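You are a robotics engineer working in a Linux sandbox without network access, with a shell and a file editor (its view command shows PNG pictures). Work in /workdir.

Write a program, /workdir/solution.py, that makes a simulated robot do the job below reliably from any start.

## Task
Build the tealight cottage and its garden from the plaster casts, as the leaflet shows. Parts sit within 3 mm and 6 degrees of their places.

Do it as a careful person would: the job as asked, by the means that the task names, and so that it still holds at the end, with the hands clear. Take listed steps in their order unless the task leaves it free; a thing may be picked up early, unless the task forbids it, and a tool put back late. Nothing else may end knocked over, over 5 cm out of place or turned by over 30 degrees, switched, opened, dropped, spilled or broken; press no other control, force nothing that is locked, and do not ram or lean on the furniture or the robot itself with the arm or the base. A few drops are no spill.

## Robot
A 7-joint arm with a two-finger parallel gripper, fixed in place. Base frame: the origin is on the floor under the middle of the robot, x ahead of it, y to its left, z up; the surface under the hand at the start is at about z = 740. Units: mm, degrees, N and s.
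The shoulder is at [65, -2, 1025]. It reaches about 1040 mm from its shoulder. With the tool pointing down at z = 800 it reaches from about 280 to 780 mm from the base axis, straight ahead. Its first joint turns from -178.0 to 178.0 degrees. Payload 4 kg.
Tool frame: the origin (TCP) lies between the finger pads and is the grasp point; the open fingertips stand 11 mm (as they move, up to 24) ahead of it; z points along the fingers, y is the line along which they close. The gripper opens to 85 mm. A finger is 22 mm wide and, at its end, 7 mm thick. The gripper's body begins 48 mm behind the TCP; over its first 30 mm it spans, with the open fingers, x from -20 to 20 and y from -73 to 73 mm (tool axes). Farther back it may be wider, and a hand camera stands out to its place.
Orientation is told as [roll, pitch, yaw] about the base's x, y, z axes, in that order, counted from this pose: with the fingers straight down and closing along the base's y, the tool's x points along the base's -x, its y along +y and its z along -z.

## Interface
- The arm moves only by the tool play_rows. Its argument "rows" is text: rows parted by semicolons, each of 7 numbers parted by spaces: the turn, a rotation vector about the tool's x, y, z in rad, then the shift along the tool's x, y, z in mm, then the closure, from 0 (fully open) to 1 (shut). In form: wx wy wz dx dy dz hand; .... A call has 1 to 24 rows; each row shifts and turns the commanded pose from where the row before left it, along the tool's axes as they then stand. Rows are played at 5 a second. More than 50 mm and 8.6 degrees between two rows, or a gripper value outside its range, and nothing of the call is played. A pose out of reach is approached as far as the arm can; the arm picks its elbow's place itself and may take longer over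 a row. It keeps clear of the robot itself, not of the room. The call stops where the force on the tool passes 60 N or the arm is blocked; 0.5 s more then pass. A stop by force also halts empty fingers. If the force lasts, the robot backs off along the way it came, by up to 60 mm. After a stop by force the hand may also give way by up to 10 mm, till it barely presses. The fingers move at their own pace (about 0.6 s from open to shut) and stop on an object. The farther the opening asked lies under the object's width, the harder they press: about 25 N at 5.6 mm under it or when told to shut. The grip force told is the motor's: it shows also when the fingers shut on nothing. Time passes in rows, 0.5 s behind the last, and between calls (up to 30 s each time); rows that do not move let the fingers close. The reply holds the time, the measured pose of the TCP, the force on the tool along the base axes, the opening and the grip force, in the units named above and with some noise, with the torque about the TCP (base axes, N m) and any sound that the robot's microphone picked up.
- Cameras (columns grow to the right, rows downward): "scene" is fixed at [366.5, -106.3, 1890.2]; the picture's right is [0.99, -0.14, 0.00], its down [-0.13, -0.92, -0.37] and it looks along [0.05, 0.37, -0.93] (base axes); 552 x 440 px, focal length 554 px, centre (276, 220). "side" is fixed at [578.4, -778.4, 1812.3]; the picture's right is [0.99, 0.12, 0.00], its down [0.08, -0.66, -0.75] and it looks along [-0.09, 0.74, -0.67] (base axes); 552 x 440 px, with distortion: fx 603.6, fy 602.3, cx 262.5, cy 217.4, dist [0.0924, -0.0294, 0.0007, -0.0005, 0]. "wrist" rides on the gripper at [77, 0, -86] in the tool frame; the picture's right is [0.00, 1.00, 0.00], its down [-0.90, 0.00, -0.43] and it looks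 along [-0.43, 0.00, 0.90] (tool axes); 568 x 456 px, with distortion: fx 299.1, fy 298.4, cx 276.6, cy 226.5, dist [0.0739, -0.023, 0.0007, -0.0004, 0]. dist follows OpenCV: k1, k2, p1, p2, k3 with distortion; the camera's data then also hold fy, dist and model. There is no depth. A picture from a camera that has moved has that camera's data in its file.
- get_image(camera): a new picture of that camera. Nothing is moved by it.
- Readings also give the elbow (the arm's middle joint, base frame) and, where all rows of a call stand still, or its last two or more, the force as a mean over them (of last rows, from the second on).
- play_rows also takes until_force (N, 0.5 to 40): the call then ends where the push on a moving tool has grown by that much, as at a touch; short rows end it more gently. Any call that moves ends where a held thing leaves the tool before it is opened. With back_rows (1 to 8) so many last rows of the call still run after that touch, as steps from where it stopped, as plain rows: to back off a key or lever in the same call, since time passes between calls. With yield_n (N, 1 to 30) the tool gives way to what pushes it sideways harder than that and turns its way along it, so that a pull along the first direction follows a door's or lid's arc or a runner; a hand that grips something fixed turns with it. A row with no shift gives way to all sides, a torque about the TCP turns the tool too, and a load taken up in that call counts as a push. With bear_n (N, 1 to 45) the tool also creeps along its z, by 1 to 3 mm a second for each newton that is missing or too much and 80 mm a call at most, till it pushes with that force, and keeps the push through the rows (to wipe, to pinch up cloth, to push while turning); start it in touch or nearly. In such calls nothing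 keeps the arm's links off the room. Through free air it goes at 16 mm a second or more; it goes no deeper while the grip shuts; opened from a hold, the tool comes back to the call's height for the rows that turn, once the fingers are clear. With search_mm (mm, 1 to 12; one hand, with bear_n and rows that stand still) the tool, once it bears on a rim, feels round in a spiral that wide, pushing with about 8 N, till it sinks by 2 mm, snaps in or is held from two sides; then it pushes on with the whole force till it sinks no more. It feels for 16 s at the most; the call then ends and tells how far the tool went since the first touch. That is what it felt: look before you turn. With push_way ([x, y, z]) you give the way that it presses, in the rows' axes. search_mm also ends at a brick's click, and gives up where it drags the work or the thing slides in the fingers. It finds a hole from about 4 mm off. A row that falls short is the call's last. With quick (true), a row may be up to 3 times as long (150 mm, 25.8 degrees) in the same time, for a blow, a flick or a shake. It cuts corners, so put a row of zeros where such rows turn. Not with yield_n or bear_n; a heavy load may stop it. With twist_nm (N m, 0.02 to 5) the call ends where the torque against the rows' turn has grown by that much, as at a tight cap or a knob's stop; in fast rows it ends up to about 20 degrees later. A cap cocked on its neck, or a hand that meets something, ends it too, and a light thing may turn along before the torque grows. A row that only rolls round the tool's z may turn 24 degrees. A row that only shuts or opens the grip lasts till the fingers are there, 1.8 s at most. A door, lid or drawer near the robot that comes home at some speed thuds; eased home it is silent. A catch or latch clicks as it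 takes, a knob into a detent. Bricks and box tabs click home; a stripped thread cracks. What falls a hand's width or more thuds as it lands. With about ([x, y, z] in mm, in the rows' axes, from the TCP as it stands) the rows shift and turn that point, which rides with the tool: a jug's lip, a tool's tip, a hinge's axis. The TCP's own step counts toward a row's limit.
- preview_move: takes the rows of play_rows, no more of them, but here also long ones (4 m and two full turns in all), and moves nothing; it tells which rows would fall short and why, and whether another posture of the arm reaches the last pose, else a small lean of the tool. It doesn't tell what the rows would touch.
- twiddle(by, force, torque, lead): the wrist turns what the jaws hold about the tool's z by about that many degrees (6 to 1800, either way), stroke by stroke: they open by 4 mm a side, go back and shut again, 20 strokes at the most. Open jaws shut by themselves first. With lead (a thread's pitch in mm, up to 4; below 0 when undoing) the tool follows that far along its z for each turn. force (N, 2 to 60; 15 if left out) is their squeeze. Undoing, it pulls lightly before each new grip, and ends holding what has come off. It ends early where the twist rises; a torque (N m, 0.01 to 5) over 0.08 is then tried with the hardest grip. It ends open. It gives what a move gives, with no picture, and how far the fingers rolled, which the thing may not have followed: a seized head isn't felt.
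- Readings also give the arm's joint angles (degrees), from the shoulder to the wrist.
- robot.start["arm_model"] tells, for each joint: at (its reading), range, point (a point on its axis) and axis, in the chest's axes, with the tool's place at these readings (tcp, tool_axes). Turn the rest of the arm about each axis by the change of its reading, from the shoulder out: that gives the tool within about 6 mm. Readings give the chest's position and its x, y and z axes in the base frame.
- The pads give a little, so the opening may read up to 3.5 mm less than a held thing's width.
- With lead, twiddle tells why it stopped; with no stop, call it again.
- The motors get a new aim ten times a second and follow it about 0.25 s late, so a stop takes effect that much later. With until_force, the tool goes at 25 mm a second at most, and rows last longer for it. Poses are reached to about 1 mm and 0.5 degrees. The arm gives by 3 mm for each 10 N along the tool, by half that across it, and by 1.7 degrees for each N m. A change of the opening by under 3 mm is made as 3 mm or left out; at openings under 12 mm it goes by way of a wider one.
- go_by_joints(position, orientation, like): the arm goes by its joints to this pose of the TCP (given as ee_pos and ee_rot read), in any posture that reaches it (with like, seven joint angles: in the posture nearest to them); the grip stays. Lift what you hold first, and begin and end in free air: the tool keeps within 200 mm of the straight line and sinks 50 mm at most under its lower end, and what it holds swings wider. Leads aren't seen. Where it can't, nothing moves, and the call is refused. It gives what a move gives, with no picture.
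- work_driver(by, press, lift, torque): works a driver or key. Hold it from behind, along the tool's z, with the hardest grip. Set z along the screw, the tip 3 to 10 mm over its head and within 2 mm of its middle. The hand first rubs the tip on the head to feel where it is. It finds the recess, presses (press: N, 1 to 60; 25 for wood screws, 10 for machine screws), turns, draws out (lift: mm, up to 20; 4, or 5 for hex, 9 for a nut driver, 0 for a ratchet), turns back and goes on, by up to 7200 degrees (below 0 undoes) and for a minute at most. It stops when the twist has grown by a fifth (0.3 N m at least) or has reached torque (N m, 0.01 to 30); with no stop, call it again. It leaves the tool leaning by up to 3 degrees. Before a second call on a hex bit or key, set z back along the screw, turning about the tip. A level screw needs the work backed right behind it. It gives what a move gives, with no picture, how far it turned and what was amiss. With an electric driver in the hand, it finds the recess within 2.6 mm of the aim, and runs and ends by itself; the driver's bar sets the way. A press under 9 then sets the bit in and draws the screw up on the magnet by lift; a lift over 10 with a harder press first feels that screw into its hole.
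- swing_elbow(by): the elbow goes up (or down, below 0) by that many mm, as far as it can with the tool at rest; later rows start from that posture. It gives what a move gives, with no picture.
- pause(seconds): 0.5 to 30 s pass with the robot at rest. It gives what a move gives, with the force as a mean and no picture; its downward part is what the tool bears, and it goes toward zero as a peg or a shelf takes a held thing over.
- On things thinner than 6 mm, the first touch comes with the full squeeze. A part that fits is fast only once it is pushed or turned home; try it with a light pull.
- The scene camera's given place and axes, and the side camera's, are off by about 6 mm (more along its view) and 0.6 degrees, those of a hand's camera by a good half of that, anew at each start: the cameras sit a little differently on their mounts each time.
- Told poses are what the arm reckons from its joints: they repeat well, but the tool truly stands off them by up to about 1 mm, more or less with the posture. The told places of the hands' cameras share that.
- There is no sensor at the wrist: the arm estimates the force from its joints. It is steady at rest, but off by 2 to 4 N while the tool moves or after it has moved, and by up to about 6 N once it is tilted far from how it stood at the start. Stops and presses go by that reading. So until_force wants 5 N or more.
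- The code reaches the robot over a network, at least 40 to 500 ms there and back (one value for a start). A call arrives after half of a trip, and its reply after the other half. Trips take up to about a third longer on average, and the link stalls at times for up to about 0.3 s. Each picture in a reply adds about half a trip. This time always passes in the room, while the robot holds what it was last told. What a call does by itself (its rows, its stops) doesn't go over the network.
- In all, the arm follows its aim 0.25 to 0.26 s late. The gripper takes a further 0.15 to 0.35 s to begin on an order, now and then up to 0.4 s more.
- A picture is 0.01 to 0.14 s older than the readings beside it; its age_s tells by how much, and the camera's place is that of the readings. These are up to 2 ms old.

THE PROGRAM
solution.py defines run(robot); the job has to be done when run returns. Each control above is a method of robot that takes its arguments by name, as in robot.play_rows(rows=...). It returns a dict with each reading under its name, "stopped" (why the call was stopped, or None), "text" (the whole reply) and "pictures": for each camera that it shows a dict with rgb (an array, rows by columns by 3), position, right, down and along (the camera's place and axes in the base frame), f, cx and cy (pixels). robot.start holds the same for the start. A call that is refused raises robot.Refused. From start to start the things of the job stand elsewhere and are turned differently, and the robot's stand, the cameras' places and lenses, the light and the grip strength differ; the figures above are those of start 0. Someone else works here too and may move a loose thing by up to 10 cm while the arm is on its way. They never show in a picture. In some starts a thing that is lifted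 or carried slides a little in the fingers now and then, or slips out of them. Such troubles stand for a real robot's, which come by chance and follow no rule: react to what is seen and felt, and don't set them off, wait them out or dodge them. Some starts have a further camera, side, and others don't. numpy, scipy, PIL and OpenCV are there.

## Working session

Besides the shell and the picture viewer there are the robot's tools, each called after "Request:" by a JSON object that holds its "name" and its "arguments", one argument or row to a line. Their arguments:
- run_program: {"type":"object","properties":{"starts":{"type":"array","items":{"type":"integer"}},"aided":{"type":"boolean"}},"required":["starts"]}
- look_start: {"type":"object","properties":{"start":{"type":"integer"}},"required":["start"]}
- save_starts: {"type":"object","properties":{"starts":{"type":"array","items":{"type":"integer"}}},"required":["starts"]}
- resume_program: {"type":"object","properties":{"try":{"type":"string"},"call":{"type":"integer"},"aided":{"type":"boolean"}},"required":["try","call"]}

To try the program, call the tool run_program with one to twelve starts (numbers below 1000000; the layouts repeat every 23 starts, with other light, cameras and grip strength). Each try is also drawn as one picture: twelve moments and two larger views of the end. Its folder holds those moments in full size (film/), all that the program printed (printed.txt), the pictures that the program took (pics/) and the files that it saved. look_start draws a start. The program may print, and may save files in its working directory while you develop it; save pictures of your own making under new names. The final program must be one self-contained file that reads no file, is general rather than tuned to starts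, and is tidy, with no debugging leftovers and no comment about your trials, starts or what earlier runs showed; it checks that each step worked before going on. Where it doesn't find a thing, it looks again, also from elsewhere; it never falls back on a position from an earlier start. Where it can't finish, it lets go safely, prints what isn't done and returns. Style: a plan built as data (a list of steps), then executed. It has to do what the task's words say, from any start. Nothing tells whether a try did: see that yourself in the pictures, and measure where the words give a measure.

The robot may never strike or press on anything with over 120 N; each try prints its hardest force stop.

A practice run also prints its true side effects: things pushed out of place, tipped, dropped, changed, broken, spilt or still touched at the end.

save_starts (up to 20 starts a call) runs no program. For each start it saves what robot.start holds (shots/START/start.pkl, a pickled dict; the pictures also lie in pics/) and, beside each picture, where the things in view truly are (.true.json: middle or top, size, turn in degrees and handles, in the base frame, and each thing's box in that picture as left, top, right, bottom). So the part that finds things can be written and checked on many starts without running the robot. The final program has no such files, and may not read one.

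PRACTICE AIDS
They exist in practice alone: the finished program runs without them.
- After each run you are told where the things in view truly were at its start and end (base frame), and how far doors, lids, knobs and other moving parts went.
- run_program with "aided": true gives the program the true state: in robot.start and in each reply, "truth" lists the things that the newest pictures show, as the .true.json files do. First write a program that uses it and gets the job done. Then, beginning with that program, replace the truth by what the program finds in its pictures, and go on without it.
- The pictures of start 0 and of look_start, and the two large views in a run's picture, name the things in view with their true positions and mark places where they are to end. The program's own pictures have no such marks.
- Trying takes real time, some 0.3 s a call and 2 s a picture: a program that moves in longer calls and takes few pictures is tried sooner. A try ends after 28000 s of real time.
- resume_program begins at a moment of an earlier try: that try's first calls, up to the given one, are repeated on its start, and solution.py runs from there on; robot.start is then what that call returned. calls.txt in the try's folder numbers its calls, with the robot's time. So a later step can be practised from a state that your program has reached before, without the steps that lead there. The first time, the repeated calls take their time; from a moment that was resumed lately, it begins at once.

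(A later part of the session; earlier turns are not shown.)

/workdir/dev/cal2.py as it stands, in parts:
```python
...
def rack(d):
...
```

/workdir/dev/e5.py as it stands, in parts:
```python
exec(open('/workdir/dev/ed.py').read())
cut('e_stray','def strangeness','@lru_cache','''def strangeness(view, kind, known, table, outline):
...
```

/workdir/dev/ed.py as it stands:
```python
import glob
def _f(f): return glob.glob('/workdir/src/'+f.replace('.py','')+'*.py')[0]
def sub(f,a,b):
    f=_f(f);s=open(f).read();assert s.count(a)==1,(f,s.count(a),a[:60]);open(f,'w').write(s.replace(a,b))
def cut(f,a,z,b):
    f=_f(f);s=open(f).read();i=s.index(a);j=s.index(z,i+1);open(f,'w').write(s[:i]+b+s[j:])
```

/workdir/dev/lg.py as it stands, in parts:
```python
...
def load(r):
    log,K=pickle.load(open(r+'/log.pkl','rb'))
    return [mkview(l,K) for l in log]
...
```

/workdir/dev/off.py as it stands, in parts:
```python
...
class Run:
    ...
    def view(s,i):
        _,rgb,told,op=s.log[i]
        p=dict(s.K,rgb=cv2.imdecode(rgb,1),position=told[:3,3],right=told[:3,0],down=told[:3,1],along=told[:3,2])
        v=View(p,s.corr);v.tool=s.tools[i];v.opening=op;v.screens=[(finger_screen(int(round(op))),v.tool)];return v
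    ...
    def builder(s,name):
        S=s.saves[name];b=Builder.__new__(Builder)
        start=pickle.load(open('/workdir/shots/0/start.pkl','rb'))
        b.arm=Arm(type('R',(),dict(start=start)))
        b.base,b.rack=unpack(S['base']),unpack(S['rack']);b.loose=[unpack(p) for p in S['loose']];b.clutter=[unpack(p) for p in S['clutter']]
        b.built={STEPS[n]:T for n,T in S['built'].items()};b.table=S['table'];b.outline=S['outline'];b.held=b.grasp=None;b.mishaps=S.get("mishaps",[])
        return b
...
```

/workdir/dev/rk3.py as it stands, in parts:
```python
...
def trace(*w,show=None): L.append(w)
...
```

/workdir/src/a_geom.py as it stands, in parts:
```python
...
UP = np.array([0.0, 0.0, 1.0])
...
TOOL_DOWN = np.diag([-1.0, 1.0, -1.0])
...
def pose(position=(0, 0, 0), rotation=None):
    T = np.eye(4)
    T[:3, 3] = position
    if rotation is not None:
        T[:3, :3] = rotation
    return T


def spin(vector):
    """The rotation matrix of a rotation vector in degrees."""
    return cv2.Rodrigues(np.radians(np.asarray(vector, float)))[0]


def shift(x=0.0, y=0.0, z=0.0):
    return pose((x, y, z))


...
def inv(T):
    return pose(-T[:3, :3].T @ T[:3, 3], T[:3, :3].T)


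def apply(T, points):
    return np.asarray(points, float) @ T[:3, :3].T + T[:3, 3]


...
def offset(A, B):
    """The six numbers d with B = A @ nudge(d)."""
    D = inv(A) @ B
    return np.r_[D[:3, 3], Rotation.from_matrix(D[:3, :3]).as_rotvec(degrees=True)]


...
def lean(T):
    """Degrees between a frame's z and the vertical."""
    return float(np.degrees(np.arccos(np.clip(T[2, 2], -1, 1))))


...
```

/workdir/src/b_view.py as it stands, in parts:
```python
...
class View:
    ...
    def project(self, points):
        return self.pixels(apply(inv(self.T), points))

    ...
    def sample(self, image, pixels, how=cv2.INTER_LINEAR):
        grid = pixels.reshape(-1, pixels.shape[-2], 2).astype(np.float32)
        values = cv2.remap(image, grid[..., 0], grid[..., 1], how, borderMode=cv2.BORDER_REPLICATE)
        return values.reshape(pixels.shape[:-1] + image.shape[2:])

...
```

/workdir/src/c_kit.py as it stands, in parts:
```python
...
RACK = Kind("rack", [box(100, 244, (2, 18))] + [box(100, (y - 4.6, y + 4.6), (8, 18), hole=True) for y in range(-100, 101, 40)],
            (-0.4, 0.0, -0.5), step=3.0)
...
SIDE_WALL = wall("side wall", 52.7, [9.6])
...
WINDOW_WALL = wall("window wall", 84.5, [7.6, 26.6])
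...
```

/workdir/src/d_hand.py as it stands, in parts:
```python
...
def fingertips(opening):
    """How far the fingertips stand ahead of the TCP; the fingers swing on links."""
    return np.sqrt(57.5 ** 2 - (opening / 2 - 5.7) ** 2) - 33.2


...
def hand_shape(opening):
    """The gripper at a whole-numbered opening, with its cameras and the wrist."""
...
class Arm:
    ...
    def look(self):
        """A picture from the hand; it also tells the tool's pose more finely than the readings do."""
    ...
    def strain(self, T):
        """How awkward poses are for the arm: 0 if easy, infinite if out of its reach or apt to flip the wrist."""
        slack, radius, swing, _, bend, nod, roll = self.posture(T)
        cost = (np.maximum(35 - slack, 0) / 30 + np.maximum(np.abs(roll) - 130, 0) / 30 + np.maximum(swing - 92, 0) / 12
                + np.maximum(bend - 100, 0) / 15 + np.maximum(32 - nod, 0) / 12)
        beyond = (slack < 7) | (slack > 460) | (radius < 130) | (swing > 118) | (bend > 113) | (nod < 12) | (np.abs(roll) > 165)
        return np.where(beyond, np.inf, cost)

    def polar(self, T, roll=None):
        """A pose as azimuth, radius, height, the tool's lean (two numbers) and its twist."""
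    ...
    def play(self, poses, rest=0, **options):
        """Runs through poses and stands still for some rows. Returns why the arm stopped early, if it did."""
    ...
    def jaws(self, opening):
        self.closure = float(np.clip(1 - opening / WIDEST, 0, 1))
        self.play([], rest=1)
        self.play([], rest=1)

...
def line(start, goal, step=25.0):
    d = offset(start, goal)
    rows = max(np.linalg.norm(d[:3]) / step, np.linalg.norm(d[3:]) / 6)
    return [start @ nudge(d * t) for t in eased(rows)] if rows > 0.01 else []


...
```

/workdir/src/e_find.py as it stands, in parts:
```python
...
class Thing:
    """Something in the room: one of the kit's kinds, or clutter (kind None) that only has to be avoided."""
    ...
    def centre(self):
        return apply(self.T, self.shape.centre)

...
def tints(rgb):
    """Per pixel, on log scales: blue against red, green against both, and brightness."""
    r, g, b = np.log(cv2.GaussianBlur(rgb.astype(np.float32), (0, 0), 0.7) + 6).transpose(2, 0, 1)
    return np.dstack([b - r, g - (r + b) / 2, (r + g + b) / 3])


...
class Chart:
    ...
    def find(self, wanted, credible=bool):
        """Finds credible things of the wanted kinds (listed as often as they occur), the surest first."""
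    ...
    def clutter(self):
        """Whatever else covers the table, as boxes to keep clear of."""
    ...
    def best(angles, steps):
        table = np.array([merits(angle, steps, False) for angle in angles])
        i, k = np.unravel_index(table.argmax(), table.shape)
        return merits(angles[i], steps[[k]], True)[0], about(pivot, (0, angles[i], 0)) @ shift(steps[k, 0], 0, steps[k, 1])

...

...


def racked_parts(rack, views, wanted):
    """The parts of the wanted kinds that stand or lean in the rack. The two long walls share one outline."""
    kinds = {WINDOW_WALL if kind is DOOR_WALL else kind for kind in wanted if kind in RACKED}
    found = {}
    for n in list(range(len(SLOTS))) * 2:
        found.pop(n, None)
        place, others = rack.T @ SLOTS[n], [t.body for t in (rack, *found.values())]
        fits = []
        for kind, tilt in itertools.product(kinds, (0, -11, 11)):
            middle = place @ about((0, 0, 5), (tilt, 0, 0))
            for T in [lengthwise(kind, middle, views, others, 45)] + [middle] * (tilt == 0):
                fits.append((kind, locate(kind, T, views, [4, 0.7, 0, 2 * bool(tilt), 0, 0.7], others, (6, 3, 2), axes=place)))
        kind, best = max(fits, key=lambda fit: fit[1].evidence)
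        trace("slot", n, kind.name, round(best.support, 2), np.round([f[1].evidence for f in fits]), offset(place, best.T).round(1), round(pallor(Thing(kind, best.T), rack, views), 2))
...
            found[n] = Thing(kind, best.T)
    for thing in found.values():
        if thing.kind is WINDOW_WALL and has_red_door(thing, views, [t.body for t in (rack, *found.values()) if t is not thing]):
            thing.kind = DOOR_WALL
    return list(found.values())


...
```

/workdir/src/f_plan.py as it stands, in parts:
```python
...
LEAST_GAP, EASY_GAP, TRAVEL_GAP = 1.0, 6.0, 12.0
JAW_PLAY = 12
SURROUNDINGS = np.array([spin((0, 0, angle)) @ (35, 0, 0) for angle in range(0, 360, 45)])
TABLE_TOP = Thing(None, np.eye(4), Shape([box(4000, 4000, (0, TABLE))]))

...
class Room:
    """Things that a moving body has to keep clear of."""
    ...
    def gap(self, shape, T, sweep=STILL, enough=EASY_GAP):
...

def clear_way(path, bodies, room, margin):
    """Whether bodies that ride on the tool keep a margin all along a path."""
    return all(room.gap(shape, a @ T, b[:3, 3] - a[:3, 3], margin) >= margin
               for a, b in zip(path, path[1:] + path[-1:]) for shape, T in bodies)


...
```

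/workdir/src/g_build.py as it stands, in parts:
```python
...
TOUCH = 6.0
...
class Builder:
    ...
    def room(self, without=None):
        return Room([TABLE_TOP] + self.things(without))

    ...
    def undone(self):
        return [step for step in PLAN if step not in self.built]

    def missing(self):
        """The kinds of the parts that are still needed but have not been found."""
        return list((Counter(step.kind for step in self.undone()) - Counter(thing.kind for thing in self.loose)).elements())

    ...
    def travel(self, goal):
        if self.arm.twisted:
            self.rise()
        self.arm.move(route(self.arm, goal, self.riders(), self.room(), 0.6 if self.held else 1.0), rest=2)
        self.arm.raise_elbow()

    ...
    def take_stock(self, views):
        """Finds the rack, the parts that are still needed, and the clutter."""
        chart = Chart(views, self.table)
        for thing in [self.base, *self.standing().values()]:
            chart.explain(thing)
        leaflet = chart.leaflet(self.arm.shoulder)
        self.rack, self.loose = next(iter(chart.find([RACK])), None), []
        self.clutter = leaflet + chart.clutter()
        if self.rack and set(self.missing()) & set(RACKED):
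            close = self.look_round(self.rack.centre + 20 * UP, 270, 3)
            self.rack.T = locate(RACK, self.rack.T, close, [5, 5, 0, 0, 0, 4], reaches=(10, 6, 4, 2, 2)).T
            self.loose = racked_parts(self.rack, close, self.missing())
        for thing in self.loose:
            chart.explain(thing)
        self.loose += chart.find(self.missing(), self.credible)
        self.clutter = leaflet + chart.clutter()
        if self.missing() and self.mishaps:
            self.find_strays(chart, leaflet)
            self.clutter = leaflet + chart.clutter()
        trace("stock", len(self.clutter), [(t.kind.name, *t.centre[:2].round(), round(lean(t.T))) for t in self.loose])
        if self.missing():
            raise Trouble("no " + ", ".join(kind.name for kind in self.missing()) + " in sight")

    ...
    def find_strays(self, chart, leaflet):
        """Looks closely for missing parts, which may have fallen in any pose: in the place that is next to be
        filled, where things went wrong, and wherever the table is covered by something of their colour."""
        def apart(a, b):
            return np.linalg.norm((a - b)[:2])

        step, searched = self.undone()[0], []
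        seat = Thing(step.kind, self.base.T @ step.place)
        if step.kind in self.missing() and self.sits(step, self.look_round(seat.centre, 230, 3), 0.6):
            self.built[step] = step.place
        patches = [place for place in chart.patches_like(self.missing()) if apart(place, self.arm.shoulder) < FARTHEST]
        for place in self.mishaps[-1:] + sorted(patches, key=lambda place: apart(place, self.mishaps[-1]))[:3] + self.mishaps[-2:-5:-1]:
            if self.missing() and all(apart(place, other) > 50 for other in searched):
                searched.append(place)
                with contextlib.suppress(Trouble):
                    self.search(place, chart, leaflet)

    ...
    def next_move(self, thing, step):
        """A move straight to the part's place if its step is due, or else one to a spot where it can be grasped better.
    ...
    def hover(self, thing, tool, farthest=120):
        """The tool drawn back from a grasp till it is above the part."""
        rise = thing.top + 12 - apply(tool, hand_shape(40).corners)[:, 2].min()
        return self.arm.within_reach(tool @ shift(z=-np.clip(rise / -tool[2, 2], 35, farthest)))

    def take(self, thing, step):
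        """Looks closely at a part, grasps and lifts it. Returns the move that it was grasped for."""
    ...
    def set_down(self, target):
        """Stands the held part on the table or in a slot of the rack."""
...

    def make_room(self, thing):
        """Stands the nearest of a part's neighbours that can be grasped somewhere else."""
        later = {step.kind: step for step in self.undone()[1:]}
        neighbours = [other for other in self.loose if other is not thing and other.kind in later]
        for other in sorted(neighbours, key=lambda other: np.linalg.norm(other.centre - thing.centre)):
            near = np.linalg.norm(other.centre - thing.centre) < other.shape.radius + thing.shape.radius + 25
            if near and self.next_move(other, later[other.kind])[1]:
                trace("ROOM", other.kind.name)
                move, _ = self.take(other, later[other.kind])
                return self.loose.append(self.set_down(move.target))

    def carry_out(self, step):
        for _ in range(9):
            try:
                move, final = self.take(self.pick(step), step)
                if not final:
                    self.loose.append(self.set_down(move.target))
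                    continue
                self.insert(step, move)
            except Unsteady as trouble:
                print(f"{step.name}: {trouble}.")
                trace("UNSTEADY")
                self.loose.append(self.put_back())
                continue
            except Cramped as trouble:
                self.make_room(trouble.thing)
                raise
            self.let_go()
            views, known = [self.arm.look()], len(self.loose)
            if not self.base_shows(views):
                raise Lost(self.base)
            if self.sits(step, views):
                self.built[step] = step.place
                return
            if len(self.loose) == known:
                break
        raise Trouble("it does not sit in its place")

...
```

```bash
cd /workdir && grep -n "def racked_parts" -A24 src/e_find.py | head -30; cat > /tmp/e4.py <<'EOF'
exec(open('/workdir/dev/ed.py').read())
sub('e_find','''def racked_parts(''','''def pallor(thing, rack, views):
    """How much brighter than the rack most of a part's top shows, on a log scale."""
    top = apply(thing.T, [(x, 0, thing.shape.corners[:, 2].max() - 1.5) for x in range(-24, 25, 12)])
    bare = apply(rack.T, [(x, y, 18) for x in (-45, 45) for y in range(-80, 81, 40)])
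    shades = [[view.sample(tints(view.rgb), view.project(points)[None])[0, :, 2] for points in (top, bare)] for view in views]
    return np.percentile([part - np.percentile(ground, 30) for part, ground in shades], 30)


def racked_parts(''')
sub('e_find','''np.round([f[1].evidence for f in fits]), offset(place, best.T).round(1))
        if best.support > 0.54 and best.evidence > 15:''','''np.round([f[1].evidence for f in fits]), offset(place, best.T).round(1), round(pallor(Thing(kind, best.T), rack, views), 2))
        if best.support > 0.52 and pallor(Thing(kind, best.T), rack, views) > 0.25:''')
EOF
python3 /tmp/e4.py; sed -i 's/(w\[2\],w\[3\],w\[4\].max(),w\[5\])/(w[2],w[3],w[4].max(),w[5],w[6])/' dev/rk3.py
export OMP_NUM_THREADS=1 OPENBLAS_NUM_THREADS=1; (python3 dev/rk3.py 0 & python3 dev/rk3.py 1; wait)
cat > /tmp/an2.py <<'EOF'
import pickle,numpy as np
np.set_printoptions(precision=2,suppress=True,linewidth=200,legacy='1.25')
D=pickle.load(open('/tmp/rk0.pkl','rb'))+pickle.load(open('/tmp/rk1.pkl','rb'))
S=[(s,e,float(p),k,r,n,i) for r,n,sl,bl in D for i,(k,s,e,o,p) in enumerate(sl)]
for k in ('fence','side wall','window wall'): print(k,np.percentile([x[2] for x in S if x[0]>0.72 and x[3]==k],[0,1,5,50]))
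print('low',np.percentile([x[2] for x in S if x[0]<0.5],[50,90,98,100]))
for x in sorted(S):
    if 0.5<x[0]<0.72 or x[0]>=0.72 and x[2]<0.3: print(x[0],x[1],round(x[2],2),*x[3:])
EOF
python3 /tmp/an2.py
```

```text
296:def racked_parts(rack, views, wanted):
297-    """The parts of the wanted kinds that stand or lean in the rack. The two long walls share one outline."""
298-    kinds = {WINDOW_WALL if kind is DOOR_WALL else kind for kind in wanted if kind in RACKED}
299-    found = {}
300-    for n in list(range(len(SLOTS))) * 2:
301-        found.pop(n, None)
302-        place, others = rack.T @ SLOTS[n], [t.body for t in (rack, *found.values())]
303-        fits = []
304-        for kind, tilt in itertools.product(kinds, (0, -11, 11)):
305-            middle = place @ about((0, 0, 5), (tilt, 0, 0))
306-            for T in [lengthwise(kind, middle, views, others, 45)] + [middle] * (tilt == 0):
307-                fits.append((kind, locate(kind, T, views, [4, 0.7, 0, 2 * bool(tilt), 0, 0.7], others, (6, 3, 2), axes=place)))
308-        kind, best = max(fits, key=lambda fit: fit[1].evidence)
309-        trace("slot", n, kind.name, round(best.support, 2), np.round([f[1].evidence for f in fits]), offset(place, best.T).round(1))
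310-        if best.support > 0.54 and best.evidence > 15:
311-            found[n] = Thing(kind, best.T)
312-    for thing in found.values():
313-        if thing.kind is WINDOW_WALL and has_red_door(thing, views, [t.body for t in (rack, *found.values()) if t is not thing]):
314-            thing.kind = DOOR_WALL
315-    return list(found.values())
316-
317-
318-def calibrate(far, near, guess):
319-    """Fits the base and the hand camera's mount together. Returns (support, base pose, camera correction)."""
320-    results = []
fence [0.58 0.6  0.63 0.75]
side wall [0.68 0.72 0.77 0.83]
window wall [0.73 0.77 0.79 0.88]
low [0.   0.09 0.21 0.61]
0.51 11.0 -0.0 side wall 032_start101 1 0
0.51 12.0 -0.02 window wall 032_start105 2 3
0.51 12.0 0.0 side wall 028_start19 1 3
0.51 13.0 -0.04 window wall 032_start101 3 1
0.51 16.0 0.04 window wall 032_start101 3 4
0.52 17.0 0.03 window wall 032_start100 2 0
0.53 13.0 -0.12 side wall 028_start27 2 4
0.53 20.0 -0.0 window wall 030_start20 1 2
0.53 20.0 0.07 window wall 034_start47 1 0
0.54 23.0 0.01 window wall 032_start105 3 4
0.54 24.0 -0.13 window wall 035_start111 3 4
0.55 25.0 -0.02 window wall 032_start105 3 3
0.56 24.0 -1.07 window wall 032_start101 3 2
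0.58 24.0 -1.07 side wall 032_start105 3 1
0.58 33.0 -0.04 window wall 032_start105 1 3
0.59 39.0 -1.16 window wall 032_start105 2 1
0.62 47.0 0.59 window wall 030_start21 1 1
0.65 53.0 0.56 window wall 030_start21 2 1
0.66 56.0 0.56 window wall 030_start21 3 1
0.66 69.0 0.73 fence 035_start114 0 4
0.67 54.0 0.75 window wall 032_start105 1 2
0.71 85.0 0.61 fence 033_start21 3 5
```

```bash
cd /workdir && cat > /tmp/e5.py <<'EOF'
exec(open('/workdir/dev/ed.py').read())
sub('e_find','best.support > 0.52 and pallor(Thing(kind, best.T), rack, views) > 0.25','best.support > 0.5 and pallor(Thing(kind, best.T), rack, views) > 0.3')
sub('g_build','''        """Finds the rack, the parts that are still needed, and the clutter."""''','''        """Finds the rack, the parts that are still needed, and the clutter. Walls always take a close look."""''')
sub('g_build','''        self.loose += chart.find(self.missing(), self.credible)
''','''        self.loose += chart.find([kind for kind in self.missing() if not kind.shutters], self.credible)
''')
sub('g_build','''        if self.missing() and self.mishaps:
''','''        if self.missing():
''')
sub('g_build','''        for place in self.mishaps[-1:] + sorted(patches, key=lambda place: apart(place, self.mishaps[-1]))[:3] + self.mishaps[-2:-5:-1]:
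''','''        patches.sort(key=lambda place: apart(place, (self.mishaps or [seat.centre])[-1]))
        for place in self.mishaps[-1:] + patches[:4] + self.mishaps[-2:-5:-1]:
''')
cut('g_build','    def make_room(self','    def carry_out','''    def make_room(self, thing, step):
        """Frees a part that can't be grasped: stands a neighbour that is in the way elsewhere, or else pushes the part clear."""
        later = {later.kind: later for later in self.undone()[1:]}
        for other in sorted(self.loose, key=lambda other: np.linalg.norm(other.centre - thing.centre))[1:4]:
            self.loose.remove(other)
            in_the_way = other.kind in later and self.next_move(thing, step)[1]
            self.loose.append(other)
            if in_the_way and self.next_move(other, later[other.kind])[1]:
                trace("ROOM", other.kind.name)
                move, _ = self.take(other, later[other.kind])
                return self.loose.append(self.set_down(move.target))
        stroke = best_push(self.arm, thing, self.room(thing), self.outline)
        if stroke:
            start, end = stroke
            trace("PUSH", start[:3, 3].round(), end[:3, 3].round())
            self.arm.jaws(0)
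            self.travel(self.hover(thing, start))
            self.arm.move(line(self.arm.pose, start, 5), until_force=TOUCH)
            self.arm.play(line(start, end, 4), rest=1, until_force=TOUCH)
            self.arm.move(line(self.arm.pose, self.hover(thing, self.arm.pose), 10))

''')
sub('g_build','self.make_room(trouble.thing)','self.make_room(trouble.thing, step)')
sub('f_plan','JAW_PLAY = 12\n','JAW_PLAY = 12\nPUSH = 40.0\n')
sub('f_plan','def clear_way(','''def best_push(arm, thing, room, outline):
    """The first and last pose of a level stroke with the shut fingers that brings a part toward open space, or None."""
    hand, part, options = hand_shape(0), Room([thing]), []
    neighbours = Room([other for other in room.things if other is not TABLE_TOP and other.kind is not RACK])
    for angle in range(0, 360, 10):
        way = spin((0, 0, angle))[:, 0]
        pushed = Thing(thing.kind, shift(*PUSH * way) @ thing.T)
        if cv2.pointPolygonTest(outline, pushed.centre[:2].tolist(), True) < thing.shape.radius + 30:
            continue
        if room.gap(thing.shape, shift(*5 * way + 3 * UP) @ thing.T, PUSH * way) < -1.5:
            continue
        cost = abs(arm.polar(pushed.T)[1] - 520) / 100 - neighbours.gap(*pushed.body, enough=20) / 5
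        for twist, height in itertools.product(range(0, 360, 90), (0, 8)):
            over = pose(thing.centre + (fingertips(0) + height - 2) * UP, spin((0, 0, angle + twist)) @ TOOL_DOWN)
            back = next(far for far in itertools.count(10, 3) if part.gap(hand, shift(*-far * way) @ over, 80 * UP) > 3)
            start = shift(*-back * way) @ over
            if part.gap(hand, start, 10 * way) < LEAST_GAP and min(room.gap(hand, start, s) for s in (80 * UP, PUSH * way)) > LEAST_GAP:
                options.append((cost + arm.strain(start) + height / 20, (start, shift(*PUSH * way) @ start)))
    cost, stroke = min(options, key=lambda option: option[0], default=(np.inf, None))
    return stroke if np.isfinite(cost) else None


def clear_way(''')
EOF
python3 /tmp/e5.py; cat > dev/x11.py <<'EOF'
exec(open('/workdir/dev/off.py').read())
for r,n in (('035_start115','T0'),('035_start115','T2'),('035_start115','T4'),('033_start21','T2'),('033_start21','T5')):
  b=Run(r).builder(n)
  for t in b.loose:
    if t.kind in (SIDE_WALL,WINDOW_WALL) and lean(t.T)>3:
        t0=time.time();s=best_push(b.arm,t,b.room(t),b.outline)
        print(r,n,t.kind.name,apply(inv(b.rack.T),t.centre).round(),s and [apply(inv(b.rack.T),T[:3,3]).round() for T in s],round(time.time()-t0,1))
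EOF
python3 dev/x11.py
```

```text
035_start115 T2 side wall [ -0. -16.  35.] None 0.9
035_start115 T2 window wall [-16. -32.  43.] [array([-75., -16.,  73.]), array([-36., -27.,  73.])] 1.1
035_start115 T4 side wall [  0. -15.  35.] None 0.9
035_start115 T4 window wall [-16. -33.  43.] [array([-75., -17.,  65.]), array([-36., -27.,  65.])] 1.1
033_start21 T2 side wall [-17.  -1.  33.] [array([-60.,   6.,  55.]), array([-20.,  -0.,  55.])] 1.0
033_start21 T5 side wall [-17.  -8.  21.] [array([25.,  1., 43.]), array([-14.,  -7.,  43.])] 1.4
033_start21 T5 side wall [-5. 48. 21.] [array([-48.,  40.,  43.]), array([-8., 48., 43.])] 1.2
```

```bash
cd /workdir && ls && ls src dev && wc -l src/*.py && cat dev/build.py
```

```text
__pycache__
dev
pics
runs
shots
solution.py
src
start0
view
dev:
build.py
cache_fallen_0_0.pkl
cache_fallen_0_1.pkl
cache_fallen_0_2.pkl
cache_fallen_0_3.pkl
cache_fallen_1_0.pkl
cache_fallen_1_1.pkl
cache_fallen_1_2.pkl
cache_fallen_1_3.pkl
cache_fallen_2_0.pkl
cache_fallen_2_1.pkl
cache_fallen_2_2.pkl
cache_fallen_2_3.pkl
cache_fallen_3_0.pkl
cache_fallen_3_1.pkl
cache_fallen_3_2.pkl
cache_fallen_3_3.pkl
cache_fallen_4_0.pkl
cache_fallen_4_1.pkl
cache_fallen_4_2.pkl
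cache_fallen_4_3.pkl
cache_fallen_5_0.pkl
cache_fallen_5_1.pkl
cache_fallen_5_2.pkl
cache_fallen_5_3.pkl
cache_fallen_6_0.pkl
cache_fallen_6_1.pkl
cache_fallen_6_2.pkl
cache_fallen_7_0.pkl
cache_fallen_7_1.pkl
cache_fallen_7_2.pkl
cache_fallen_7_3.pkl
cache_fallen_8_0.pkl
cache_fallen_8_1.pkl
cache_fallen_8_2.pkl
cache_fallen_9_0.pkl
cache_fallen_9_1.pkl
cache_fallen_9_2.pkl
cache_fallen_9_3.pkl
cache_fallen_x_0.pkl
cache_fallen_x_1.pkl
cal0.py
cal1.py
cal2.py
cal3.py
cl.py
clean_before_stray.py
corr0.pkl
corr4.pkl
e1.py
e2.py
e3.py
e4.py
e5.py
ed.py
eps.py
ev.sh
fall.py
fall.sh
fplan.py
geo.py
good_027.py
good_034.py
hand0.py
last_debug.py
leaf.py
lg.py
lib.py
mont.py
mv.py
off.py
posts.pkl
posts.py
posts2.py
posts3.py
q1.py
q2.py
q3.py
q4.py
q5.py
q6.py
rec.sh
rk.py
rk2.py
rk3.py
s1.py
s2.py
s3.py
s4.py
s5.py
s6.py
sh.py
show.py
slipouts.py
src_before_stray
t_debug.py
t_fine.py
t_fine2.py
t_survey.py
t_x.py
tr.sh
x1.py
x10.py
x11.py
x12.py
x2.py
x3.py
x4.py
x5.py
x6.py
x7.py
x8.py
x9.py

src:
0_head.py
a_geom.py
b_view.py
c_kit.py
d_hand.py
e_find.py
e_stray.py
f_plan.py
g_build.py
    13 src/0_head.py
   205 src/a_geom.py
   196 src/b_view.py
   122 src/c_kit.py
   283 src/d_hand.py
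   337 src/e_find.py
   170 src/e_stray.py
   214 src/f_plan.py
   668 src/g_build.py
  2208 total
# build.py [debug|file] [stop=STEP] [from=RUN:NAME[:survey]]
import glob,sys,pickle,base64
fs=sorted(glob.glob('/workdir/src/*.py'))
txt='\n\n'.join(open(f).read().rstrip()+'\n' for f in fs)
opt=dict(a.split('=') for a in sys.argv[2:])
res=None
if 'from' in opt:
    r,n,*m=opt['from'].split(':');d=glob.glob('/workdir/runs/%s*'%r)[0]
    S=pickle.load(open(d+'/saves.pkl','rb'))[n];S['mode']=m[0] if m else 'trouble' if n[0]=='T' else 'step'
    res=base64.b64encode(pickle.dumps(S)).decode();print(d.split('/')[-1],'call',S['calls'])
if len(sys.argv)>1: txt=txt.replace('.join(undone)','.join(undone[:2])')
if len(sys.argv)>1: txt+='\n\nRESUME=%r\nSTOP=%r\nOPT=%r\n'%(res,opt.get('stop'),{k:eval(v) for k,v in opt.items() if k.isupper()})+open('/workdir/dev/t_debug.py' if sys.argv[1]=='debug' else sys.argv[1]).read()
if len(sys.argv)==1:
    import re
    txt=txt.replace('\n\ndef trace(*words, show=None):\n    pass\n','')
    txt=re.sub(r'^ *trace\(.*\n','',txt,flags=re.M);compile(txt,'solution.py','exec');assert 'trace' not in txt
open('/workdir/solution.py','w').write(txt)
```

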